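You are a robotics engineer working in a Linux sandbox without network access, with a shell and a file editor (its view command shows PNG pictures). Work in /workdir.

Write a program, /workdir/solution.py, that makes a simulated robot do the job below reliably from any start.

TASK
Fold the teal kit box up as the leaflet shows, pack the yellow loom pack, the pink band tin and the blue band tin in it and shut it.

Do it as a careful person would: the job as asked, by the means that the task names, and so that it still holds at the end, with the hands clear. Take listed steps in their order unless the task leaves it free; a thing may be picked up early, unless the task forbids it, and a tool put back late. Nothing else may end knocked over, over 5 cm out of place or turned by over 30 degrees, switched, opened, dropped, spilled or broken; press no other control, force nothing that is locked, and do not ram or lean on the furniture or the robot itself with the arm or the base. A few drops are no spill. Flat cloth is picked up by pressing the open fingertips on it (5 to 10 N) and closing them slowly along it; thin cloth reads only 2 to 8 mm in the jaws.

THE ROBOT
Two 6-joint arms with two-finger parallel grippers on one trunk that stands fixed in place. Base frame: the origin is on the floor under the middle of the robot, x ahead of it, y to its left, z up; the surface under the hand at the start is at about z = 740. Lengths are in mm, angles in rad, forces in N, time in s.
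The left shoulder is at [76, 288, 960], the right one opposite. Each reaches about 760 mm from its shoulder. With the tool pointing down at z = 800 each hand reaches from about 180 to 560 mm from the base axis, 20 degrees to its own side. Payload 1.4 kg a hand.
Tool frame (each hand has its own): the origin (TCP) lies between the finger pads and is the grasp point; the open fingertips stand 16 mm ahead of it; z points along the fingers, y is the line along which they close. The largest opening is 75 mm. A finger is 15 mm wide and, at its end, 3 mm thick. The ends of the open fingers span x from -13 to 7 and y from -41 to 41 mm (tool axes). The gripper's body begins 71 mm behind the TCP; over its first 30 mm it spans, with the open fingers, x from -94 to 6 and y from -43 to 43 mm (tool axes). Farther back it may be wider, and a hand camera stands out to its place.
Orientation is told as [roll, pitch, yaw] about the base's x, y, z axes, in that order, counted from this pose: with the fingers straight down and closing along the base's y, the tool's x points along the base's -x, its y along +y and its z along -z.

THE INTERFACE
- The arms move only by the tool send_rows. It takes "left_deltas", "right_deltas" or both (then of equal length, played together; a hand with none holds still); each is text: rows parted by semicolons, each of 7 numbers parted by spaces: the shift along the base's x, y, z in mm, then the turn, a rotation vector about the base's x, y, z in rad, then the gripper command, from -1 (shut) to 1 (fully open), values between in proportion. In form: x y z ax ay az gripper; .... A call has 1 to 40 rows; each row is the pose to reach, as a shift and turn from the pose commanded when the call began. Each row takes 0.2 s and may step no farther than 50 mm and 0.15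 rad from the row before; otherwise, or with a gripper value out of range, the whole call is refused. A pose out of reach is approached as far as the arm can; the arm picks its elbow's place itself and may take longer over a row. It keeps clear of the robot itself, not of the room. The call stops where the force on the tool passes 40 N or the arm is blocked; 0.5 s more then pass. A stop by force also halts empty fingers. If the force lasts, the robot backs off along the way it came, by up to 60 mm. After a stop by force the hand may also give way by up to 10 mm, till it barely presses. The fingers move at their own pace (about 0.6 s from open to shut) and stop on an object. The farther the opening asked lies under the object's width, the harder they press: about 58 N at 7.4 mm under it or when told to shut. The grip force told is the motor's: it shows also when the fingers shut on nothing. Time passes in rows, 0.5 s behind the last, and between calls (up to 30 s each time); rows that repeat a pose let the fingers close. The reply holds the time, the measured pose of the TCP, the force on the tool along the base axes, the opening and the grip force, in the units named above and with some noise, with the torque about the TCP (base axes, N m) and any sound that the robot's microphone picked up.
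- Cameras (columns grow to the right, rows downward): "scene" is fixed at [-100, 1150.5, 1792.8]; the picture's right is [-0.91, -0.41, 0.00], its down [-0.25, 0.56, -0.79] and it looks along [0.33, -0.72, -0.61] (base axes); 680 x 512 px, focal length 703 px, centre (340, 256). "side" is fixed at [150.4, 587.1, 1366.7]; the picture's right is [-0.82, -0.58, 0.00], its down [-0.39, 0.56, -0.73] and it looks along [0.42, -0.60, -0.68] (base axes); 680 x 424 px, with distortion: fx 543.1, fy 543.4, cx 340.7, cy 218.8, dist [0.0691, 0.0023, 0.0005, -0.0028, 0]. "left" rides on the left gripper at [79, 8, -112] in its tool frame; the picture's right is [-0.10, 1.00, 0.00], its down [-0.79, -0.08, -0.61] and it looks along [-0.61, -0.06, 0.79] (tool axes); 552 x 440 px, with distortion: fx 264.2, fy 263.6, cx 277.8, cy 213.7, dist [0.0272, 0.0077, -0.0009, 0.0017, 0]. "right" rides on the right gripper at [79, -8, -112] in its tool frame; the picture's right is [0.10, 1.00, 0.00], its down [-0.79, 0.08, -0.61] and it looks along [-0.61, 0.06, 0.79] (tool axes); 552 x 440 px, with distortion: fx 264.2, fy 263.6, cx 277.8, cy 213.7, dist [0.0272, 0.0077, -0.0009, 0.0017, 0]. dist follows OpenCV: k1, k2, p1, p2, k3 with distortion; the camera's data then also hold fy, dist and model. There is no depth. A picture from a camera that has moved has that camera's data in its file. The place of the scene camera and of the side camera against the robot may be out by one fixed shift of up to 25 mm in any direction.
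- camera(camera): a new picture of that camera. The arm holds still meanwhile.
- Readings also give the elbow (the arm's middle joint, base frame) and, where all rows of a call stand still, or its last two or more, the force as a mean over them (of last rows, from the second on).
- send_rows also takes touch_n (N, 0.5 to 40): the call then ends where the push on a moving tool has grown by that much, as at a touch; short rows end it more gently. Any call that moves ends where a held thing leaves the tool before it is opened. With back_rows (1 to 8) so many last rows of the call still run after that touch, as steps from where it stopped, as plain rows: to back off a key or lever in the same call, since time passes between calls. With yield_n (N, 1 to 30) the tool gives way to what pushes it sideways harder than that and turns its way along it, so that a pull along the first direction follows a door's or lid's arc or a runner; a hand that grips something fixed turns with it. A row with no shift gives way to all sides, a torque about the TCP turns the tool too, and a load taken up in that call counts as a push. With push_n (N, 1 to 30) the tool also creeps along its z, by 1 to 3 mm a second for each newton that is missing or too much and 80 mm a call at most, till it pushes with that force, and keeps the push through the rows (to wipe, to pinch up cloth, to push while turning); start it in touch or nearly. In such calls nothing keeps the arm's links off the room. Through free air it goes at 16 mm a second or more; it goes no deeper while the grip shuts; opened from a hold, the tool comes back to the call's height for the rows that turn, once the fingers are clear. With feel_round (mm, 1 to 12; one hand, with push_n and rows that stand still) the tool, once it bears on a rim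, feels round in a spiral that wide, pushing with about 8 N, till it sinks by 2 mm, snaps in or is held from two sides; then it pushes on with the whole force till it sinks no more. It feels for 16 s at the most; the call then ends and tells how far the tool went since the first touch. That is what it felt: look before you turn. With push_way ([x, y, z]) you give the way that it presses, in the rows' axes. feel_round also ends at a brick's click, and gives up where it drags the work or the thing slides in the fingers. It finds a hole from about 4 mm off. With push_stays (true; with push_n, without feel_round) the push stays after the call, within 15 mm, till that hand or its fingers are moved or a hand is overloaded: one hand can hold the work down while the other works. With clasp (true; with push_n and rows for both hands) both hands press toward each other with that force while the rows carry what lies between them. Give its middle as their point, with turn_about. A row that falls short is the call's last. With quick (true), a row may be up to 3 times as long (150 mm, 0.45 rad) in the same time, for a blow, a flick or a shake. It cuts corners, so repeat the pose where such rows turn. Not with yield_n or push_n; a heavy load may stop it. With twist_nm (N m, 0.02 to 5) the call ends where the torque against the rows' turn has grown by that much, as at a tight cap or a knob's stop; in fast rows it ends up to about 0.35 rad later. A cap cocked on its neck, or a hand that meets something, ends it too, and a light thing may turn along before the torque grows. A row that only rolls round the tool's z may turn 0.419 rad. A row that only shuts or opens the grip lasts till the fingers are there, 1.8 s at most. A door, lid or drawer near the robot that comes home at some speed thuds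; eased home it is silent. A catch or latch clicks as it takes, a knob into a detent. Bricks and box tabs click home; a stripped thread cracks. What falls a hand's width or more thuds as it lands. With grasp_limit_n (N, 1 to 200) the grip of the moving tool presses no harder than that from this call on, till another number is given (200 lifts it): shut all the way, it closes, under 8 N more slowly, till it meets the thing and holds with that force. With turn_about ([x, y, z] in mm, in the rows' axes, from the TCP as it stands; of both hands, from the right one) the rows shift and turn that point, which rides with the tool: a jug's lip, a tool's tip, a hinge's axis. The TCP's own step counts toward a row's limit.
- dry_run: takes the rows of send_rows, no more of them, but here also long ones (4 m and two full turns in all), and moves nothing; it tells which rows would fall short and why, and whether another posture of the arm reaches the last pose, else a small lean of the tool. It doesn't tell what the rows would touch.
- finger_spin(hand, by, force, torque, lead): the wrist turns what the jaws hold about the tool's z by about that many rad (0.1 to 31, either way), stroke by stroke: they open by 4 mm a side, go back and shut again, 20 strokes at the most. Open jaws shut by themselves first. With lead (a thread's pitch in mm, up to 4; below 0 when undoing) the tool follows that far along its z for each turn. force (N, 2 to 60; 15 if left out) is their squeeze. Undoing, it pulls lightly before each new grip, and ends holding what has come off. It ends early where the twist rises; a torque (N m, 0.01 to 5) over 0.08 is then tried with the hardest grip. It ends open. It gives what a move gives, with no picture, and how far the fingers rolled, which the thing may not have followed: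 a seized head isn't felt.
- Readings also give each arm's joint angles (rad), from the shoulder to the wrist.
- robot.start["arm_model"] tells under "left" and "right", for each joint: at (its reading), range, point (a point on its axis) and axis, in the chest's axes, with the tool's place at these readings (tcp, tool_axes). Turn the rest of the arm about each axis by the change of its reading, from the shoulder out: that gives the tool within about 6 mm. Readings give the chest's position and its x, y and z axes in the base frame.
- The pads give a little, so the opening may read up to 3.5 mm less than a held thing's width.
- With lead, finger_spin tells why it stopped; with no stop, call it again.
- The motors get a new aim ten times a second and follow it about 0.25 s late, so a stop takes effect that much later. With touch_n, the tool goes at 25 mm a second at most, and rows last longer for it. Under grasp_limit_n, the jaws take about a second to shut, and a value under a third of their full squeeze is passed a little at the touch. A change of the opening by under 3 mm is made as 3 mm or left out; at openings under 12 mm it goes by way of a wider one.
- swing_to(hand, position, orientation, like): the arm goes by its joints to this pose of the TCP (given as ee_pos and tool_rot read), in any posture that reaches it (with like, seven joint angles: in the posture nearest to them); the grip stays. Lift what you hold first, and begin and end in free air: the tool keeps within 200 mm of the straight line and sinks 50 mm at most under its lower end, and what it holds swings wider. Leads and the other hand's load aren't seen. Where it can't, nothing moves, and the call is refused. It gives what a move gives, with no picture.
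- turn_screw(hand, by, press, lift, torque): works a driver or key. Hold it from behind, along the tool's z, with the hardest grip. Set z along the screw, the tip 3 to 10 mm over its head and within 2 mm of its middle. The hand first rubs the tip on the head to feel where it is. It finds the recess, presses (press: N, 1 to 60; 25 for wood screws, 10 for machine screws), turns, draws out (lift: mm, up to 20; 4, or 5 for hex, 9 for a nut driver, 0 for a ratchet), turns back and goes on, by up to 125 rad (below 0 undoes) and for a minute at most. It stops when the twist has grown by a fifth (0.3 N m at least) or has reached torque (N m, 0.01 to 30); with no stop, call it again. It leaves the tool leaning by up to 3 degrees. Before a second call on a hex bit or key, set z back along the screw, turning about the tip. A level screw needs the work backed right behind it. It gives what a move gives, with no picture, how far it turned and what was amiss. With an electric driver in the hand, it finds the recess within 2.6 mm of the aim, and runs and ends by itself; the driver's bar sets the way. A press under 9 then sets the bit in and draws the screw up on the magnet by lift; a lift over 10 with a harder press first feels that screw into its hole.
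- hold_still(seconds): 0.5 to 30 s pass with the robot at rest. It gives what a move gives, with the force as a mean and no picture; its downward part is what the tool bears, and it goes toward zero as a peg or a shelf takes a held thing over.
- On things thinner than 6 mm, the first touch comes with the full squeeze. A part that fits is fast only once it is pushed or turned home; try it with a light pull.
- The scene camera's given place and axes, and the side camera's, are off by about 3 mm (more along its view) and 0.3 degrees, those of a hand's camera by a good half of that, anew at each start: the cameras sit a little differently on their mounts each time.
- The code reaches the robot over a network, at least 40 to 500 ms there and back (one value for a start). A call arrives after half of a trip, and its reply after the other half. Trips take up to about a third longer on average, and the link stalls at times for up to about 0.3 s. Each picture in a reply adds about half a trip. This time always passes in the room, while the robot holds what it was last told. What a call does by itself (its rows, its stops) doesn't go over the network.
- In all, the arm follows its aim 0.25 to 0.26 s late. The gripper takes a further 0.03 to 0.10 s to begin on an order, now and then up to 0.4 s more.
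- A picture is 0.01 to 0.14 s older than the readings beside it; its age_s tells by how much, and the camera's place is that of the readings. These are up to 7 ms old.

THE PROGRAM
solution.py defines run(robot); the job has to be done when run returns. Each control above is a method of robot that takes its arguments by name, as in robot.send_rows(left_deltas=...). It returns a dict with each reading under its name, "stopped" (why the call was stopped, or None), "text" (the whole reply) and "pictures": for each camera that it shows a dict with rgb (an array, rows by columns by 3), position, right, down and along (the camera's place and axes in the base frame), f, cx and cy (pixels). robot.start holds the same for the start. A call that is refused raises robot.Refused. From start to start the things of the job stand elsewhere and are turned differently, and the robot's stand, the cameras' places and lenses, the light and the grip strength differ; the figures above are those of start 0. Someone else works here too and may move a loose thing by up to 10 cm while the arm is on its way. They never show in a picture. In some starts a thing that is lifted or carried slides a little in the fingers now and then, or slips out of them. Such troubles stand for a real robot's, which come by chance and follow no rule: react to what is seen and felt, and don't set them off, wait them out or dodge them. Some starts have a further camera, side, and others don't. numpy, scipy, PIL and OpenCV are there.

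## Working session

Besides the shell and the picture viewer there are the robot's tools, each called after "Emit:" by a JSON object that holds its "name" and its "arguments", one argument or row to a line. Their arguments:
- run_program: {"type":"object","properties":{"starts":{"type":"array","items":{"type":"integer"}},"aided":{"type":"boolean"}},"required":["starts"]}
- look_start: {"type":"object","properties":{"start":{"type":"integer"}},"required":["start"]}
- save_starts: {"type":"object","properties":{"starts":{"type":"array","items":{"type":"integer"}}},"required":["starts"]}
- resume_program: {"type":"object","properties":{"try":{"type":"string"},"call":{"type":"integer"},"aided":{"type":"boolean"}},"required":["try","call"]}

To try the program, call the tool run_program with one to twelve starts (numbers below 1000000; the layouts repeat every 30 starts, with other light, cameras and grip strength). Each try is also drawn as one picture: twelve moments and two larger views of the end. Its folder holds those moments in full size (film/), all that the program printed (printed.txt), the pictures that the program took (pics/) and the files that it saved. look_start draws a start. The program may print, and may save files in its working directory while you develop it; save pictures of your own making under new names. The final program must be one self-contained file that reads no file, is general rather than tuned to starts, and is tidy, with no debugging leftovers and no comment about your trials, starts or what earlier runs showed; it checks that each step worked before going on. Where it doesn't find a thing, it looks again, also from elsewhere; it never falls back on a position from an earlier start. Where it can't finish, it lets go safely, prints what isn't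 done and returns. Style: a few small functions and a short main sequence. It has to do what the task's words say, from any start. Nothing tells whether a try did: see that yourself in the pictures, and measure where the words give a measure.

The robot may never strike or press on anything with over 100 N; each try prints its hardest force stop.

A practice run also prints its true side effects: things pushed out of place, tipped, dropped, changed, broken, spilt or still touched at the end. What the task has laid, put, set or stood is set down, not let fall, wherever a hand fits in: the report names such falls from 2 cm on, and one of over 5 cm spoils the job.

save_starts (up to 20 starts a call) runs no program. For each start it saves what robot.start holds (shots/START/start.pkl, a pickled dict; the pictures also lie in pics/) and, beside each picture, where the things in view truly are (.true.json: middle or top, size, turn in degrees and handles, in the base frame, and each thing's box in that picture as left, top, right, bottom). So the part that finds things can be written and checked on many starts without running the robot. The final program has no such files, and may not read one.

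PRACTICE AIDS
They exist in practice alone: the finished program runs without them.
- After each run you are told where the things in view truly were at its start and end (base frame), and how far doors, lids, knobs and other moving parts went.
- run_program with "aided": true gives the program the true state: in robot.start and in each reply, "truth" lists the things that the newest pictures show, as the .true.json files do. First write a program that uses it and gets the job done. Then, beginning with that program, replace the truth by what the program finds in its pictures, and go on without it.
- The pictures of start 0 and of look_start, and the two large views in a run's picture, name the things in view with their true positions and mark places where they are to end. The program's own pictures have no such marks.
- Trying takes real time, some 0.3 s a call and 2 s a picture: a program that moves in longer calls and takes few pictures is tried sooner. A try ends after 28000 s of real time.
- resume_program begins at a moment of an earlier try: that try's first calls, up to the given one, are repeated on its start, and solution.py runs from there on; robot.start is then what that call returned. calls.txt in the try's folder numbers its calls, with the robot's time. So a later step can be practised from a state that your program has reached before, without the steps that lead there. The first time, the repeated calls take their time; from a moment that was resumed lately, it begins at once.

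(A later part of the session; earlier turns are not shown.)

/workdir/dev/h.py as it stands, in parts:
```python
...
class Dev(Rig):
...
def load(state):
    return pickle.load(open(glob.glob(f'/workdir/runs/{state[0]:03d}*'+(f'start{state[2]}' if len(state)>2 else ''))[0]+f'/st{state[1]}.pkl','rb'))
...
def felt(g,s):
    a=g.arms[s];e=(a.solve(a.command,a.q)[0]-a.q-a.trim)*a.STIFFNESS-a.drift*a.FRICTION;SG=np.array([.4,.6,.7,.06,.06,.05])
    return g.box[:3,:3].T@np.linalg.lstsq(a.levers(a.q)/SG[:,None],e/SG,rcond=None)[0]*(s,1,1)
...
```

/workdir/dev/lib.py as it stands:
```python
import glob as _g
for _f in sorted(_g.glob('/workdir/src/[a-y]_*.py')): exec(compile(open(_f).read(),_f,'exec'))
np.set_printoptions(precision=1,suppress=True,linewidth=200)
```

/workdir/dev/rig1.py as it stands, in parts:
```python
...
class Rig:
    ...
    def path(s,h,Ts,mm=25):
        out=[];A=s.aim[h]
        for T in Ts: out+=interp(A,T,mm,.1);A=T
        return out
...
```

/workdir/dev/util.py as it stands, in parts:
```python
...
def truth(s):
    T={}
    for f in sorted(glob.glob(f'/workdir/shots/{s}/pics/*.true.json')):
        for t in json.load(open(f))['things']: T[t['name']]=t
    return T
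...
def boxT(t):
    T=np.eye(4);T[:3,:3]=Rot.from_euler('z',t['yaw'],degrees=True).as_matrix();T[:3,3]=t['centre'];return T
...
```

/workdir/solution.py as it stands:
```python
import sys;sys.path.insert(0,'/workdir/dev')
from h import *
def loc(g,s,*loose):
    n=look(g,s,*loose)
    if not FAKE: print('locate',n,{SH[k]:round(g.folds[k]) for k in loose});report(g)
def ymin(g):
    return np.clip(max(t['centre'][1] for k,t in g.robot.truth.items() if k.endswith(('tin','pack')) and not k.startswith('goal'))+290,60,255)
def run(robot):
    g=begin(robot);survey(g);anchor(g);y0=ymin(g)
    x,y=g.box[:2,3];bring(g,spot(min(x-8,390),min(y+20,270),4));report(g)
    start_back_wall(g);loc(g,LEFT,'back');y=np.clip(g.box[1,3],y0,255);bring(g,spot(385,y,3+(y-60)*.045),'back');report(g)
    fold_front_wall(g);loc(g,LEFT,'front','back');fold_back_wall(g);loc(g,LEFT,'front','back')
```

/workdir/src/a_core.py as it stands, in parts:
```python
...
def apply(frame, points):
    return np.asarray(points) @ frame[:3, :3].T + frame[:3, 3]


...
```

Emit:
{"name": "run_program", "arguments": {
  "starts": [2,14,0],
  "aided": true
}}

```text
start 2: the program crashed; ended at 218 s after 178 calls; force stops 0; side effects: kit box is still touched; picture: runs/073_start2/film.png
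truly, at the start (base frame, mm): teal kit box middle [277.0, 108.0, 741.0], turned -106.0 degrees; yellow loom pack middle [504.0, -254.0, 758.0], turned -99.0 degrees; teal kit box inside top [281.0, 107.0, 742.0], turned -106.0 degrees; pink band tin middle [356.0, -231.0, 757.0], turned -99.0 degrees; blue band tin middle [430.0, -243.0, 757.0], turned -99.0 degrees; teal kit box back wall middle [350.0, 87.0, 741.0], turned to -0.0 degrees (shut 90.0, open 0.0); party goods board middle [430.0, -243.0, 744.0], turned -99.0 degrees; teal kit box right back ear middle [319.0, -13.0, 741.0], turned to 0.0 degrees (shut 90.0, open 0.0); teal kit box lid middle [422.0, 66.0, 741.0], turned to -0.0 degrees (shut 90.0, open 0.0); teal kit box right outer wall middle [246.0, 2.0, 741.0], turned to -0.0 degrees (shut 90.0, open 0.0); teal kit box left back ear middle [378.0, 189.0, 741.0], turned to 0.0 degrees (shut 90.0, open 0.0); teal kit box right lid wing middle [397.0, -26.0, 741.0], turned to 0.0 degrees (shut 90.0, open 0.0); teal kit box front wall middle [204.0, 130.0, 741.0], turned to 0.0 degrees (shut 90.0, open 0.0); teal kit box left outer wall middle [308.0, 215.0, 741.0], turned to -0.0 degrees (shut 90.0, open 0.0); teal kit box right wall top middle [239.0, -24.0, 741.0], turned to -0.0 degrees (shut 90.0, open 0.0); teal kit box left lid wing middle [450.0, 158.0, 741.0], turned to 0.0 degrees (shut 90.0, open 0.0)
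truly, at the end (base frame, mm): teal kit box middle [392.0, 124.0, 741.0], turned -97.0 degrees; yellow loom pack middle [504.0, -254.0, 758.0], turned -99.0 degrees; teal kit box inside top [396.0, 124.0, 742.0], turned -97.0 degrees; pink band tin middle [356.0, -231.0, 757.0], turned -99.0 degrees; blue band tin middle [430.0, -243.0, 757.0], turned -99.0 degrees; teal kit box right outer wall middle [379.0, 14.0, 741.0], turned to 0.0 degrees (shut 90.0, open 0.0); teal kit box left front ear middle [331.0, 238.0, 741.0], turned to 0.1 degrees (shut 90.0, open 0.0); teal kit box right back ear middle [453.0, 11.0, 741.0], turned to 0.1 degrees (shut 90.0, open 0.0); teal kit box front wall middle [317.0, 134.0, 741.0], turned to 0.1 degrees (shut 90.0, open 0.0); teal kit box right wall top middle [375.0, -13.0, 741.0], turned to 0.1 degrees (shut 90.0, open 0.0); teal kit box right inner wall middle [372.0, -39.0, 741.0], turned to -0.0 degrees (shut 90.0, open 0.0); teal kit box back wall middle [468.0, 115.0, 741.0], turned to 0.0 degrees (shut 90.0, open 0.0); teal kit box right front ear middle [306.0, 29.0, 741.0], turned to 0.0 degrees (shut 90.0, open 0.0); teal kit box left outer wall middle [406.0, 234.0, 741.0], turned to 0.0 degrees (shut 90.0, open 0.0); teal kit box left wall top middle [409.0, 262.0, 741.0], turned to 0.1 degrees (shut 90.0, open 0.0); teal kit box right lid wing middle [532.0, 11.0, 741.0], turned to 0.1 degrees (shut 90.0, open 0.0)
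truly, parts that move: teal kit box back wall turns from 90 (shut) to 0 (open) degrees: -0 at the start, -0 to -0 on the way, 0 at the end; teal kit box right back ear turns from 90 (shut) to 0 (open) degrees: 0 at the start, 0 to 0.1 on the way, 0.1 at the end; teal kit box lid turns from 90 (shut) to 0 (open) degrees: -0 at the start, -0 to -0 on the way, -0 at the end; teal kit box right outer wall turns from 90 (shut) to 0 (open) degrees: -0 at the start, -0 to -0 on the way, 0 at the end; teal kit box left back ear turns from 90 (shut) to 0 (open) degrees: 0 at the start, 0 to 93.3 on the way, 49.5 at the end; teal kit box right lid wing turns from 90 (shut) to 0 (open) degrees: 0 at the start, 0 to 0.1 on the way, 0.1 at the end; teal kit box front wall turns from 90 (shut) to 0 (open) degrees: 0 at the start, 0 to 0.1 on the way, 0.1 at the end; teal kit box left outer wall turns from 90 (shut) to 0 (open) degrees: -0 at the start, -0 to 0.1 on the way, 0 at the end
[76] box [-1. -0.  0.] 0 tilt 0 
locate 223 {'bw': 50}
[105] box [-3. -0.  0.] 0 tilt 0 lbe=49
[138] box [-1. -1.  0.] -1 tilt 0 
Traceback (most recent call last):
  File "solution.py", line 12, in run
    fold_front_wall(g);loc(g,LEFT,'front','back');fold_back_wall(g);loc(g,LEFT,'front','back')
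    ~~~~~~~~~~~~~~~^^^
  File "/workdir/src/e_walls.py", line 59, in fold_front_wall
    flip_up(rig, LEFT, shift(60, -51) @ rz(-90), 50.2, hand(yaw=90, out=12, front=4))
    ~~~~~~~^^^^^^^^^^^^^^^^^^^^^^^^^^^^^^^^^^^^^^^^^^^^^^^^^^^^^^^^^^^^^^^^^^^^^^^^^^
  File "/workdir/src/e_walls.py", line 34, in flip_up
    raise Trouble("a flap did not come off the table")
lib.Trouble: a flap did not come off the table

start 14: the program crashed; ended at 173 s after 167 calls; force stops 0; side effects: kit box is still touched; picture: runs/073_start14/film.png
truly, at the start (base frame, mm): teal kit box middle [350.0, 238.0, 741.0], turned -121.0 degrees; yellow loom pack middle [446.0, -214.0, 758.0], turned -146.0 degrees; teal kit box inside top [354.0, 236.0, 742.0], turned -121.0 degrees; pink band tin middle [362.0, -90.0, 757.0], turned -146.0 degrees; blue band tin middle [404.0, -152.0, 757.0], turned -146.0 degrees; teal kit box right outer wall middle [294.0, 142.0, 741.0], turned to -0.0 degrees (shut 90.0, open 0.0); teal kit box right wall top middle [280.0, 119.0, 741.0], turned to -0.0 degrees (shut 90.0, open 0.0); teal kit box right inner wall middle [266.0, 96.0, 741.0], turned to -0.0 degrees (shut 90.0, open 0.0); teal kit box right back ear middle [361.0, 109.0, 741.0], turned to 0.0 degrees (shut 90.0, open 0.0); teal kit box right front ear middle [233.0, 185.0, 741.0], turned to -0.0 degrees (shut 90.0, open 0.0); teal kit box back wall middle [416.0, 199.0, 741.0], turned to -0.0 degrees (shut 90.0, open 0.0); teal kit box front wall middle [285.0, 276.0, 741.0], turned to 0.0 degrees (shut 90.0, open 0.0); teal kit box right lid wing middle [433.0, 78.0, 741.0], turned to 0.0 degrees (shut 90.0, open 0.0); teal kit box lid middle [480.0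, 161.0, 741.0], turned to -0.0 degrees (shut 90.0, open 0.0); teal kit box left outer wall middle [407.0, 333.0, 741.0], turned to -0.0 degrees (shut 90.0, open 0.0); teal kit box left back ear middle [468.0, 291.0, 741.0], turned to 0.0 degrees (shut 90.0, open 0.0)
truly, at the end (base frame, mm): teal kit box middle [387.0, 258.0, 741.0], turned -90.0 degrees; yellow loom pack middle [446.0, -214.0, 758.0], turned -146.0 degrees; teal kit box inside top [391.0, 258.0, 742.0], turned -90.0 degrees; pink band tin middle [362.0, -90.0, 757.0], turned -146.0 degrees; blue band tin middle [404.0, -152.0, 757.0], turned -146.0 degrees; teal kit box right outer wall middle [387.0, 147.0, 741.0], turned to 0.0 degrees (shut 90.0, open 0.0); teal kit box front wall middle [311.0, 257.0, 741.0], turned to 0.0 degrees (shut 90.0, open 0.0); teal kit box right back ear middle [462.0, 153.0, 741.0], turned to 0.2 degrees (shut 90.0, open 0.0); teal kit box right wall top middle [387.0, 119.0, 741.0], turned to 0.2 degrees (shut 90.0, open 0.0); teal kit box left front ear middle [312.0, 363.0, 741.0], turned to 0.0 degrees (shut 90.0, open 0.0); teal kit box right inner wall middle [388.0, 93.0, 741.0], turned to -0.0 degrees (shut 90.0, open 0.0); teal kit box right front ear middle [313.0, 152.0, 741.0], turned to 0.1 degrees (shut 90.0, open 0.0); teal kit box back wall middle [463.0, 258.0, 741.0], turned to 0.0 degrees (shut 90.0, open 0.0); teal kit box left outer wall middle [386.0, 369.0, 741.0], turned to 0.0 degrees (shut 90.0, open 0.0); teal kit box left wall top middle [386.0, 396.0, 741.0], turned to 0.2 degrees (shut 90.0, open 0.0); teal kit box right lid wing middle [540.0, 163.0, 741.0], turned to 0.1 degrees (shut 90.0, open 0.0)
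truly, parts that move: teal kit box right outer wall turns from 90 (shut) to 0 (open) degrees: -0 at the start, -0 to 0.1 on the way, 0 at the end; teal kit box right wall top turns from 90 (shut) to 0 (open) degrees: -0 at the start, -0 to 0.2 on the way, 0.2 at the end; teal kit box right inner wall turns from 90 (shut) to 0 (open) degrees: -0 at the start, -0 to -0 on the way, -0 at the end; teal kit box right back ear turns from 90 (shut) to 0 (open) degrees: 0 at the start, 0 to 0.2 on the way, 0.2 at the end; teal kit box right front ear turns from 90 (shut) to 0 (open) degrees: -0 at the start, -0 to 0.1 on the way, 0.1 at the end; teal kit box back wall turns from 90 (shut) to 0 (open) degrees: -0 at the start, -0 to -0 on the way, 0 at the end; teal kit box front wall turns from 90 (shut) to 0 (open) degrees: 0 at the start, 0 to 0.1 on the way, 0 at the end; teal kit box right lid wing turns from 90 (shut) to 0 (open) degrees: 0 at the start, 0 to 0.1 on the way, 0.1 at the end
[76] box [-1.  1.  0.] 1 tilt 0 
locate 199 {'bw': 58}
[105] box [-2.  1.  0.] 1 tilt 0 
[127] box [-2.  0.  0.] 1 tilt 0 lbe=33
Traceback (most recent call last):
  File "solution.py", line 12, in run
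    fold_front_wall(g);loc(g,LEFT,'front','back');fold_back_wall(g);loc(g,LEFT,'front','back')
    ~~~~~~~~~~~~~~~^^^
  File "/workdir/src/e_walls.py", line 59, in fold_front_wall
    flip_up(rig, LEFT, shift(60, -51) @ rz(-90), 50.2, hand(yaw=90, out=12, front=4))
    ~~~~~~~^^^^^^^^^^^^^^^^^^^^^^^^^^^^^^^^^^^^^^^^^^^^^^^^^^^^^^^^^^^^^^^^^^^^^^^^^^
  File "/workdir/src/e_walls.py", line 34, in flip_up
    raise Trouble("a flap did not come off the table")
lib.Trouble: a flap did not come off the table

start 0: the program crashed; ended at 164 s after 158 calls; force stops 0; side effects: kit goods was pushed out of place; kit box is still touched; picture: runs/073_start0/film.png
truly, at the start (base frame, mm): teal kit box middle [397.0, 58.0, 741.0], turned -69.0 degrees; yellow loom pack middle [430.0, -267.0, 759.0], turned -157.0 degrees; teal kit box inside top [401.0, 59.0, 742.0], turned -69.0 degrees; pink band tin middle [371.0, -130.0, 759.0], turned -157.0 degrees; blue band tin middle [401.0, -199.0, 759.0], turned -157.0 degrees; teal kit box front wall middle [326.0, 31.0, 741.0], turned to 0.0 degrees (shut 90.0, open 0.0); party goods board middle [401.0, -198.0, 745.0], turned -157.0 degrees; teal kit box left front ear middle [290.0, 129.0, 741.0], turned to 0.0 degrees (shut 90.0, open 0.0); teal kit box left outer wall middle [357.0, 161.0, 741.0], turned to -0.0 degrees (shut 90.0, open 0.0); teal kit box left wall top middle [347.0, 187.0, 741.0], turned to 0.0 degrees (shut 90.0, open 0.0); teal kit box left inner wall middle [338.0, 212.0, 741.0], turned to 0.0 degrees (shut 90.0, open 0.0); teal kit box right front ear middle [365.0, -67.0, 741.0], turned to -0.1 degrees (shut 90.0, open 0.0); teal kit box back wall middle [468.0, 85.0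, 741.0], turned to -0.1 degrees (shut 90.0, open 0.0); teal kit box left back ear middle [429.0, 183.0, 741.0], turned to 0.0 degrees (shut 90.0, open 0.0); teal kit box right inner wall middle [456.0, -96.0, 741.0], turned to -0.0 degrees (shut 90.0, open 0.0); teal kit box right outer wall middle [437.0, -46.0, 741.0], turned to -0.1 degrees (shut 90.0, open 0.0)
truly, at the end (base frame, mm): teal kit box middle [395.0, 157.0, 741.0], turned -87.0 degrees; yellow loom pack middle [416.0, -166.0, 759.0], turned -138.0 degrees; teal kit box inside top [399.0, 157.0, 742.0], turned -87.0 degrees; pink band tin middle [315.0, -55.0, 759.0], turned -138.0 degrees; blue band tin middle [365.0, -111.0, 759.0], turned -138.0 degrees; teal kit box right outer wall middle [400.0, 46.0, 741.0], turned to 0.0 degrees (shut 90.0, open 0.0); teal kit box right back ear middle [474.0, 55.0, 741.0], turned to 0.1 degrees (shut 90.0, open 0.0); teal kit box left front ear middle [316.0, 259.0, 741.0], turned to 0.0 degrees (shut 90.0, open 0.0); teal kit box front wall middle [320.0, 153.0, 741.0], turned to 1.0 degrees (shut 90.0, open 0.0); teal kit box right wall top middle [401.0, 18.0, 741.0], turned to -0.0 degrees (shut 90.0, open 0.0); teal kit box right inner wall middle [402.0, -8.0, 741.0], turned to -0.0 degrees (shut 90.0, open 0.0); teal kit box back wall middle [471.0, 160.0, 741.0], turned to 0.0 degrees (shut 90.0, open 0.0); teal kit box right front ear middle [326.0, 48.0, 741.0], turned to -0.0 degrees (shut 90.0, open 0.0); teal kit box left outer wall middle [390.0, 268.0, 741.0], turned to 0.0 degrees (shut 90.0, open 0.0); teal kit box left wall top middle [389.0, 295.0, 741.0], turned to 0.2 degrees (shut 90.0, open 0.0); teal kit box right lid wing middle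 [552.0, 68.0, 741.0], turned to 0.1 degrees (shut 90.0, open 0.0)
truly, parts that move: teal kit box front wall turns from 90 (shut) to 0 (open) degrees: 0 at the start, 0 to 1 on the way, 1 at the end; teal kit box left front ear turns from 90 (shut) to 0 (open) degrees: 0 at the start, 0 to 0 on the way, 0 at the end; teal kit box left outer wall turns from 90 (shut) to 0 (open) degrees: -0 at the start, -0 to -0 on the way, 0 at the end; teal kit box left wall top turns from 90 (shut) to 0 (open) degrees: 0 at the start, 0 to 0.2 on the way, 0.2 at the end; teal kit box left inner wall turns from 90 (shut) to 0 (open) degrees: 0 at the start, 0 to 0 on the way, 0 at the end; teal kit box right front ear turns from 90 (shut) to 0 (open) degrees: -0.1 at the start, -0.1 to -0 on the way, -0 at the end; teal kit box back wall turns from 90 (shut) to 0 (open) degrees: -0.1 at the start, -0.1 to -0 on the way, 0 at the end; teal kit box left back ear turns from 90 (shut) to 0 (open) degrees: 0 at the start, 0 to 85.1 on the way, 47.4 at the end
[76] box [-0. -1.  0.] 0 tilt 0 
locate 216 {'bw': 35}
[105] box [-3. -0.  0.] 0 tilt 0 
[116] box [-1. -0.  0.] 0 tilt 0 
Traceback (most recent call last):
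  File "solution.py", line 12, in run
    fold_front_wall(g);loc(g,LEFT,'front','back');fold_back_wall(g);loc(g,LEFT,'front','back')
    ~~~~~~~~~~~~~~~^^^
  File "/workdir/src/e_walls.py", line 59, in fold_front_wall
    flip_up(rig, LEFT, shift(60, -51) @ rz(-90), 50.2, hand(yaw=90, out=12, front=4))
    ~~~~~~~^^^^^^^^^^^^^^^^^^^^^^^^^^^^^^^^^^^^^^^^^^^^^^^^^^^^^^^^^^^^^^^^^^^^^^^^^^
  File "/workdir/src/e_walls.py", line 34, in flip_up
    raise Trouble("a flap did not come off the table")
lib.Trouble: a flap did not come off the table
```

View /workdir/runs/073_start14/film.png

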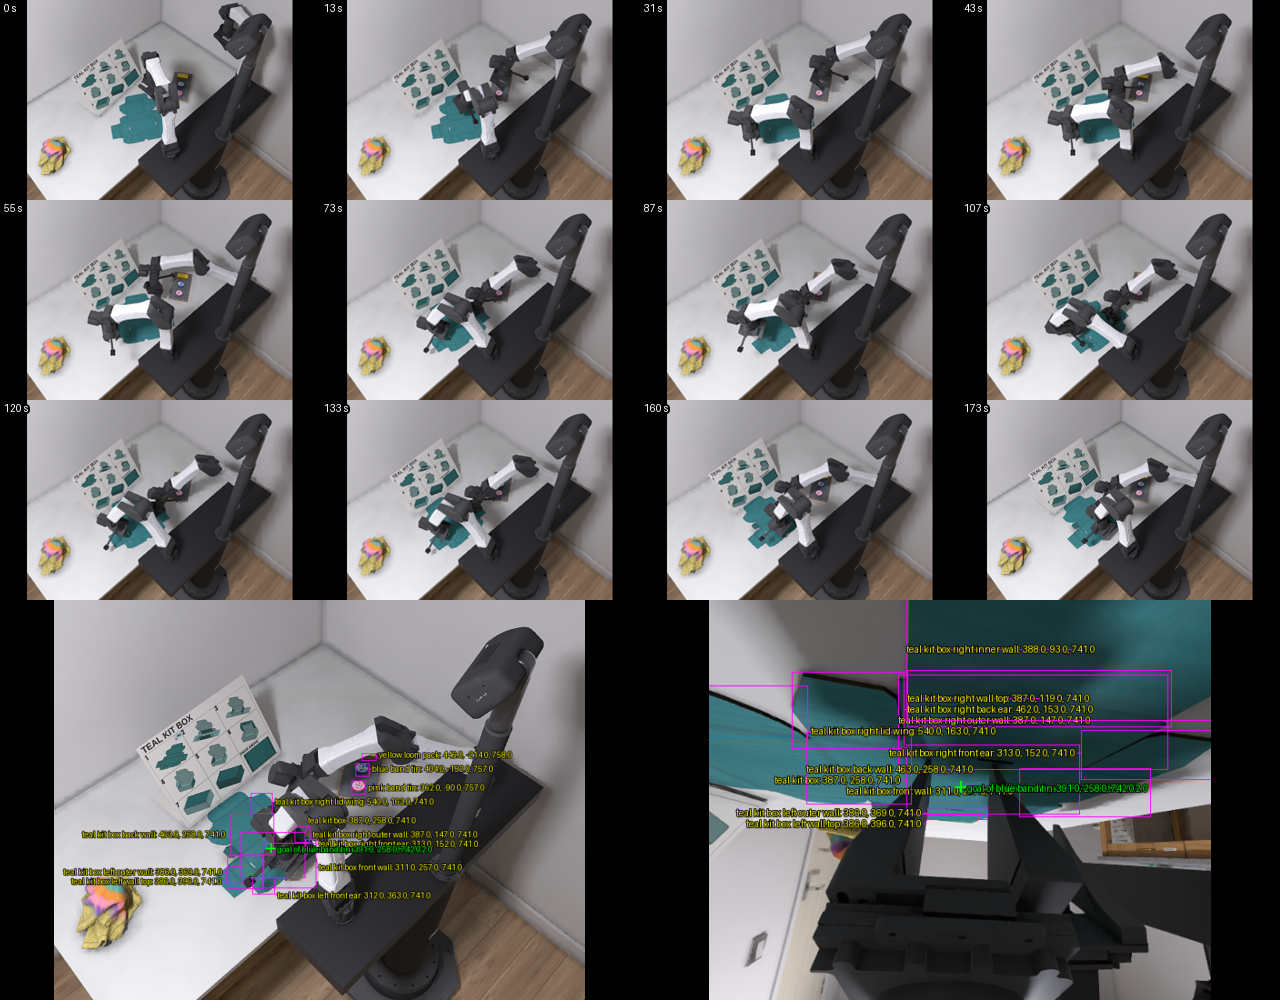

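```bash
cd /workdir && cat > dev/tr.py <<'E'
"""python3 dev/tr.py run start from to : aims and tips in the box frame"""
import os,sys;os.environ['FAKE']='1';sys.path.insert(0,'/workdir/dev')
from h import *
run,st,a,b=map(int,sys.argv[1:5]);last={}
for n in range(a,b+1):
    try: d,_,tr=load((run,n,st))
    except FileNotFoundError: continue
    g=Dev.__new__(Dev);vars(g).update(d)
    for s in NAME:
        k=g.arms[s].command.tobytes()
        if last.get(s)!=k: print(n,NAME[s][0],'aim',g.aim(s)[:3,3],'at',g.tip(s)[:3,3],'F',felt(g,s),'w',g.arms[s].opening)
        last[s]=k
E
python3 dev/tr.py 73 14 76 167
python3 - <<'E'
import sys;sys.path.insert(0,'/workdir/dev')
from h import *
for n in range(30):
    t=util.truth(n);B=util.boxT(t['teal kit box'])
    b=t.get('party goods board')
    if b is None:
        c=t['blue band tin'];b=dict(centre=c['centre'],yaw=c['yaw'])
    P=apply(inv(B)@util.boxT(b),[(x,y,0) for x in(-65,65) for y in(-120,120)])
    P=P[np.argsort(P[:,0])][:2,:2].round()
    if P[0,0]<200: print(n,P.tolist(),t['blue band tin']['centre'][2])
E
```

```text
76 l aim [188.3  -1.4 130. ] at [186.5  -1.4 128.2] F [-0.1 -0.2  1.1] w 75.0
76 r aim [125.3   8.9  71.6] at [126.4   7.2  68.8] F [0.2 0.1 0.7] w 0.0
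78 r aim [ 66.  -10.   16.2] at [65.1 -9.2 16.8] F [-0.2  0.1 -0.1] w 43.9
80 r aim [ 66.  -10.    4.2] at [ 68.6 -11.2   2.6] F [ -0.6   0.1 -13.7] w 43.9
82 l aim [112.4  70.   52.8] at [113.2  71.1  53.6] F [-0.   0.1 -0.3] w 55.0
84 l aim [112.4  70.   14.8] at [111.5  67.9  14.6] F [-0.  -0.3 -0. ] w 55.0
86 l aim [110.4  70.    1.8] at [110.1  68.7   2.8] F [-0.2 -0.  -2.8] w 55.0
88 l aim [102.4  70.    2.8] at [100.6  69.5   3.3] F [-4.7 -0.  -2.3] w 55.4
90 l aim [99.7 70.  11.7] at [100.   69.1   9.1] F [-4.9  0.   0.8] w 55.4
92 l aim [70.  70.  38.5] at [66.6 68.1 36.2] F [-0.9 -0.   0.7] w 55.0
94 l aim [165.  80.  50.] at [165.4  80.   50.8] F [-0.2  0.1 -0.3] w 0.0
96 l aim [95. 80.  5.] at [100.9  83.5   3.8] F [-1.3 -0.  -0.3] w 0.0
98 l aim [68. 49. 38.] at [65.  34.  37.7] F [0.3 0.1 0.5] w 0.0
100 l aim [180.  88.  50.] at [178.6  87.2  48.5] F [ 0.3 -0.3  0.6] w 0.0
102 r aim [ 81.4 -10.   68.9] at [ 81.5 -10.8  66.8] F [ 0.2 -0.1  0.8] w 43.9
104 l aim [190.   -1.1 130. ] at [190.5  -1.  129.5] F [ 0.1 -0.2  0.3] w 75.0
107 l aim [112.    0.4  15.4] at [111.2  -0.   12.9] F [ 0.1 -0.6  2.2] w 0.0
107 r aim [112.    0.4  15.4] at [113.6   1.4  15.2] F [ 0.   0.  -0.2] w 0.0
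109 l aim [112.    0.4   3.4] at [111.1  -0.3   4.2] F [-0.1  0.2 -5.5] w 0.0
109 r aim [112.    0.4   3.4] at [112.7   0.5   4.4] F [-0.1 -0.1 -5.5] w 0.0
111 l aim [111.9   0.3   4. ] at [111.9   0.3   4. ] F [ 0.1 -1.5 -5.2] w 0.0
111 r aim [112.2  -7.2   4.6] at [112.2  -7.2   4.6] F [-0.2  3.4 -6.5] w 0.0
113 l aim [123.8  -1.   70.9] at [122.9  -1.8  70.8] F [0.  0.1 0.3] w 0.0
113 r aim [122.9 -12.3  71.6] at [125.3 -15.5  68.2] F [ 0.2 -0.1  0.4] w 0.0
115 l aim [189.3  22.2 130. ] at [191.2  23.4 132. ] F [-0.1  0.4 -0.9] w 75.0
118 l aim [112.   -3.6  15.5] at [111.8  -3.2  15.3] F [0.1 0.1 0.3] w 0.0
118 r aim [112.   -3.6  15.5] at [112.4  -3.3  17.5] F [-0.  -0.  -0.8] w 0.0
120 l aim [112.   -3.6   3.5] at [112.1  -4.4   3.9] F [-0.   0.3 -5.6] w 0.0
120 r aim [112.   -3.6   3.5] at [112.8  -4.9   4.5] F [-0.5  0.2 -5.7] w 0.0
122 l aim [111.8  -5.7   4.2] at [111.8  -5.7   4.2] F [-0.5 -1.4 -5.8] w 0.0
122 r aim [114.8 -10.2   4.8] at [114.8 -10.2   4.8] F [-0.3  2.8 -6.6] w 0.0
124 l aim [124.   -7.5  71. ] at [123.1  -8.   70.4] F [ 0.2 -0.1  0.5] w 0.0
124 r aim [125.3 -16.2  71.7] at [128.1 -18.1  67.4] F [ 0.3 -0.3  0.8] w 0.0
126 l aim [189.3  22.2 130. ] at [189.6  21.4 129.9] F [-0.1 -0.  -0.1] w 75.0
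129 r aim [68.  22.  16.2] at [67.4 22.1 16.7] F [-0.3  0.3 -0.1] w 36.3
131 r aim [68.  22.   4.2] at [70.9 21.6  3. ] F [ -0.7   0.2 -13.6] w 36.3
133 l aim [ 60.4 -83.8  53.3] at [ 61.6 -85.5  55.5] F [ 0.2  1.  -3.6] w 54.5
135 l aim [ 60.4 -83.8  15.3] at [ 60.  -85.5  15.7] F [ 0.   0.2 -2. ] w 54.5
137 l aim [ 60.4 -81.8   2.3] at [ 61.2 -86.5   1.8] F [-0.1  0.3 -2.9] w 54.5
139 l aim [ 60.4 -73.8   1.8] at [ 60.6 -65.1   3.6] F [-0.3  4.2 -2.1] w 54.7
141 l aim [ 60.4 -64.2  11.4] at [ 57.8 -19.9  23.5] F [-0.2  0.5 -0.3] w 54.5
143 l aim [ 60.4 -73.8  15.3] at [ 62.4 -73.7  15.5] F [-0.3  0.   0. ] w 54.5
145 l aim [ 60.4 -83.8  15.3] at [ 62.2 -83.7  15.8] F [-0.2  0.2 -0.5] w 54.5
147 l aim [ 60.4 -81.8   2.3] at [ 61.9 -86.2   1.4] F [-0.2  0.3 -1.7] w 54.5
149 l aim [ 60.4 -73.8   1.4] at [ 55.5 -30.6  11.8] F [-0.1  0.6 -0.3] w 54.5
151 l aim [ 60.4 -73.8  15.3] at [ 62.2 -71.2  16.6] F [-0.4  0.1 -1.1] w 54.5
153 l aim [ 60.4 -83.8  15.3] at [ 61.3 -83.9  14.8] F [-0.4 -0.1  0.6] w 54.5
155 l aim [ 60.4 -81.8   2.3] at [ 62.1 -84.8   1.6] F [-0.4  0.1 -1.9] w 54.5
157 l aim [ 60.4 -73.8   1.6] at [ 62.2 -56.7   4.1] F [-0.7  2.7  0.9] w 54.7
159 l aim [ 60.4 -73.8  15.3] at [ 61.9 -72.5  15.4] F [-0.5 -0.1  0.3] w 54.5
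161 l aim [ 60.4 -83.8  15.3] at [ 60.1 -84.3  13.9] F [-0.4 -0.4  2.1] w 54.5
163 l aim [ 60.4 -81.8   2.3] at [ 61.1 -84.7   1.7] F [-0.3  0.3 -2.1] w 54.5
165 l aim [ 60.4 -73.8   1.7] at [ 56.8 -28.   12.6] F [-0.2 -0.   0.8] w 54.5
167 l aim [ 60.4 -73.8  15.3] at [ 60.2 -70.4  15.9] F [-0.3 -0.3  0. ] w 54.5
0 [[118.0, -27.0], [123.0, -157.0]] 759.0
3 [[196.0, -2.0], [216.0, -130.0]] 757.0
4 [[176.0, -33.0], [268.0, 59.0]] 758.0
6 [[172.0, 25.0], [240.0, -85.0]] 759.0
11 [[173.0, 4.0], [183.0, -125.0]] 759.0
12 [[172.0, -32.0], [215.0, 91.0]] 759.0
14 [[197.0, 166.0], [298.0, 383.0]] 757.0
15 [[195.0, 210.0], [204.0, 81.0]] 757.0
16 [[174.0, -272.0], [174.0, -142.0]] 757.0
19 [[183.0, 191.0], [190.0, 321.0]] 757.0
23 [[160.0, 265.0], [269.0, 336.0]] 757.0
24 [[195.0, -175.0], [207.0, -46.0]] 757.0
26 [[154.0, 169.0], [229.0, 63.0]] 757.0
27 [[153.0, -33.0], [187.0, 93.0]] 759.0
28 [[190.0, -178.0], [268.0, 48.0]] 757.0
```

```bash
cd /workdir && for d in runs/0[0-6]*; do b=$(grep -o 'bw=[-0-9]*' $d/printed.txt 2>/dev/null | tr '\n' ' ' | cut -c1-60); f=$(grep -o 'fw=[-0-9]*' $d/printed.txt 2>/dev/null| tr '\n' ' ' | cut -c1-50); echo "$d $b | $f"; done | awk 'NF>2' | head -60
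```

```text
runs/045_start19 bw=98 bw=98 bw=98 bw=98  | fw=81 fw=75 fw=75 fw=75 fw=75 fw=75 
runs/046_start19 bw=82 bw=82 bw=83 bw=87  | fw=75 fw=75 fw=91 fw=91 fw=91 fw=91 fw=91 
runs/047_start19 bw=82 bw=82 bw=84 bw=84 bw=84 bw=84  | fw=91 fw=91 fw=91 fw=91 fw=91 fw=91 fw=91 fw=91 fw
runs/048_start19 bw=87 bw=87 bw=87 bw=87 bw=87 bw=87 bw=87 bw=87 bw=87 bw=87  | fw=90 fw=90 fw=91 fw=90 fw=91 fw=91 fw=91 fw=91 fw
runs/049_start19 bw=87 bw=96 bw=92 bw=92 bw=92 bw=92 bw=92 bw=92 bw=92 bw=92  | fw=91 fw=91 fw=91 fw=91 fw=91 fw=91 fw=90 fw=90 fw
runs/050_start19 bw=91  | fw=91 
runs/051_start19 bw=91 bw=91 bw=91 bw=92 bw=92 bw=92  | fw=91 fw=91 fw=91 fw=91 fw=92 fw=91 fw=91 
runs/052_start19 bw=91 bw=91 bw=91 bw=91 bw=91 bw=91 bw=91  | fw=90 fw=90 fw=91 fw=91 fw=91 fw=91 fw=91 
runs/053_start19 bw=91 bw=91 bw=91  | fw=91 fw=88 fw=88 
runs/055_start19 bw=91 bw=91 bw=91 bw=91 bw=90 bw=90 bw=90 bw=90 bw=90 bw=90  | fw=89 fw=89 fw=89 fw=89 fw=89 fw=89 fw=89 fw=89 fw
runs/056_start19 bw=91 bw=91 bw=91 bw=91  | fw=89 fw=89 fw=89 fw=88 fw=88 fw=87 fw=87 fw=87 fw
runs/057_start19 bw=91 bw=90 bw=90 bw=90 bw=90 bw=90 bw=90 bw=90  | fw=89 fw=89 fw=89 fw=89 fw=90 fw=90 fw=90 fw=90 fw
runs/058_start19 bw=90 bw=90 bw=90 bw=90 bw=90  | fw=90 fw=90 
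runs/059_start19 bw=90 bw=90 bw=89 bw=89 bw=89 bw=89 bw=89  | fw=90 fw=90 fw=90 fw=90 fw=90 fw=90 fw=90 
runs/060_start19 bw=90 bw=90 bw=90 bw=90 bw=90 bw=86 bw=89  | fw=90 fw=90 fw=90 fw=90 fw=90 fw=90 fw=90 fw=90 fw
runs/061_start19 bw=89 bw=89 bw=89 bw=89 bw=89 bw=89 bw=89 bw=89 bw=89 bw=89  | fw=90 fw=90 fw=90 fw=90 fw=90 fw=90 fw=90 fw=90 fw
runs/062_start19 bw=89 bw=89 bw=89 bw=89 bw=89 bw=88 bw=86 bw=83 bw=89  | fw=90 fw=90 fw=90 fw=90 fw=90 fw=90 
runs/063_start19 bw=89 bw=89 bw=89 bw=89 bw=90 bw=90 bw=90 bw=90 bw=90 bw=90  | fw=90 fw=90 fw=90 fw=90 fw=90 fw=90 fw=90 fw=90 fw
runs/064_start19 bw=89 bw=90 bw=90 bw=91 bw=91 bw=91 bw=87 bw=83 bw=83 bw=89  | fw=90 fw=90 fw=90 fw=89 fw=89 fw=89 fw=89 fw=89 fw
runs/065_start19 bw=91 bw=91 bw=91 bw=91  | fw=89 fw=89 fw=89 fw=89 fw=89 fw=89 
runs/066_start19 bw=90 bw=90 bw=91 bw=91 bw=91 bw=91 bw=91 bw=91 bw=91 bw=91  | fw=89 fw=89 fw=89 fw=89 fw=89 fw=89 fw=91 fw=91 fw
runs/068_start19 bw=90 bw=91 bw=91 bw=91 bw=91 bw=91 bw=91  | fw=90 fw=90 fw=90 fw=90 fw=89 fw=89 fw=89 fw=89 fw
```

```bash
cd /workdir && for d in runs/0[0-4]*; do echo "$d $(grep -v '^import\|^from' $d/solution.py | wc -l) $(grep -o -i 'back wall[^,;]*\|bw[ :=]*[-0-9.]*' $d/printed.txt | tr '\n' ' ' | cut -c1-90)"; done | head -60; grep -n "^def " dev/steps_old.py
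```

```text
runs/003_start10 28 
runs/004_start29 24 
runs/005_start29 19 bw bw bw bw bw bw bw 
runs/006_start29 14 bw bw bw bw bw bw bw 
runs/007_start29 13 
runs/008_start29 12 
runs/009_start29 13 
runs/010_start29 13 
runs/011_start29 12 
runs/012_start29 14 
runs/013_start29 11 
runs/014_start29 17 
runs/015_start29 12 
runs/016_start29 8 
runs/017_start19 19 
runs/018_start19 19 
runs/019_start19 5 
runs/020_start19 4 bw bw 
runs/021_start19 6 
runs/022_start19 19 
runs/023_start19 19 
runs/024_start19 24 
runs/025_start19 9 
runs/026_start19 22 
runs/027_start19 9 bw 
runs/028_start19 14 bw bw bw bw bw bw 
runs/029_start19 15 bw bw bw bw bw bw bw bw bw 
runs/030_start19 9 bw bw bw bw bw bw bw bw bw bw 
runs/031_start19 6 bw bw bw bw 
runs/032_start19 6 bw bw bw bw bw bw bw bw bw bw bw bw 
runs/033_start19 4 bw bw bw bw bw bw bw bw bw bw bw bw bw bw 
runs/034_start19 4 bw bw bw bw bw bw bw bw bw bw bw 
runs/035_start19 3 bw bw bw bw bw bw bw bw 
runs/036_start19 3 bw bw bw bw bw bw bw bw bw 
runs/037_start19 3 bw 
runs/038_start19 3 bw bw bw bw bw bw bw bw bw 
runs/039_start19 3 bw bw bw bw bw bw bw bw bw bw 
runs/040_start19 3 bw bw bw bw bw bw bw 
runs/041_start19 9 bw bw bw bw bw bw bw 
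runs/042_start19 7 bw bw bw bw bw bw 
runs/043_start19 8 bw bw bw bw bw bw bw 
runs/044_start19 9 bw bw bw bw bw bw bw bw 
runs/045_start19 7 bw=98 bw=98 bw=98 bw=98 
runs/046_start19 10 bw=82 bw=82 bw=83 bw=87 
runs/047_start19 7 bw=82 bw=82 bw=84 bw=84 bw=84 bw=84 
runs/048_start19 5 bw=87 bw=87 bw=87 bw=87 bw=87 bw=87 bw=87 bw=87 bw=87 bw=87 
runs/049_start19 6 bw=87 bw=96 bw=92 bw=92 bw=92 bw=92 bw=92 bw=92 bw=92 bw=92 bw=92 bw=91 bw=91 
3:def ry(a): return mk(rv([0,np.radians(a),0]),[0,0,0])
4:def park(s): return P(s*230,-20,170,s*30,10,s*15)
5:def lean(s,x,y,z,pitch=38,yaw=85): return P(x,y,z,s*yaw,pitch,0)
6:def grip(w): return w/37.5-1
7:def setup(g):
11:def both(g,fn,mm=25,hold=1,F=None,**o):
15:def low(T,w=0): return -min((T[:3,:3]@[x,y,0])[2] for x in(-5,6) for y in(-3-w/2,3+w/2))
16:def touch(g,h,z=1.5):
19:def drag(g,B):
31:def hold(g,s,x,y,**k):
34:def unhold(g,s):
36:def edge(g,h,p,n,w=75):
48:def rx(a): return mk(rv([np.radians(a),0,0]),[0,0,0])
49:def back(g,s=-1,pitch=10,top=170,psi=55):
60:def front(g,s=-1):
69:def ear(g,s,t):
76:def rz(a): return mk(rv([0,0,np.radians(a)]),[0,0,0])
77:def keys(g,h,K,mm=12,hold=1,**o):
88:def Wb(th): return sh(0,51,.75)@rx(th)
89:def Wf(th): return sh(0,-51,.75)@rx(-th)
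90:def Eb(s,th,ph): return Wb(th)@sh(s*83.3)@ry(-s*ph)
91:def Ef(s,th,ph): return Wf(th)@sh(s*83.3)@ry(-s*ph)
93:def lift_edge(g,h,s,x,y,L,w=55,pitch=8,f=3.5,top=80,N=2):
104:def lift_edge(g,h,name,s,x,y,L,w=55,pitch=8,f=3.2):
117:def hold(g,s,x,y,pitch=45,yaw=80,f=12,roll=0):
120:def unhold(g,s):
122:def front(g,s=-1):
127:def ear(g,s,t):
133:def front(g,s=-1,w=36):
139:def ear(g,s,t,th=90):
146:def front(g,s=-1,w=36):
156:def stroke(g,h,p,n,f=3.0):
162:def flap(g,s,y=22,w=55,pitch=15):
174:def roll(g,s,w=40,pitch=25):
183:def flap(g,s,y=22,w=55,pitch=15):
195:def chain(a,b,r):
197:def roll(g,s,w=40,pitch=25):
209:def roll(g,s,w=44,pitch=25):
223:def raise_side(g,s,pitch=25):
232:def roll(g,s,w=34,pitch=25):
242:def curl(g,s,pitch=25):
250:def roll(g,s,pitch=25):
260:def curl(g,s,pitch=25):
266:def roll(g,s,pitch=25):
275:def front(g,s=-1,w=36,x=-10):
285:def ear(g,s,t,th=90):
292:def hold2(g,s,x,y,w=60,pitch=40,f=20):
295:def slide(g,s,D):
297:def unhold(g,s):
299:def will(g,skip='',**a):
302:def hold2(g,s,x,y,w=60,pitch=40,f=20,roll=0):
305:def unhold(g,s):
307:def ear(g,s,t,phi=125):
314:def up(s,x,y,z,lean=20,yaw=90,roll=0): return sh(x,y,z)@rx(roll)@P(0,0,0,-s*yaw,-lean,0)
315:def hold2(g,s,x,y,w=60,pitch=25,f=20,roll=0):
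318:def ear(g,s,t,phi=125):
325:def Q(x,y,z,yaw=0,lx=0,ly=0):
328:def hold2(g,s,x,y,w,yaw,lx,ly=0,f=20):
331:def ear(g,s,t,phi=125):
338:def ear(g,s,t,phi=125):
345:def ear(g,s,t,phi=125):
353:def roll(g,s,o,pitch=35):
369:def ear(g,s,t,flat=True,wmin=6,ln=45):
377:def roll(g,s,o,pitch=35):
392:def slide(g,s,D):
```

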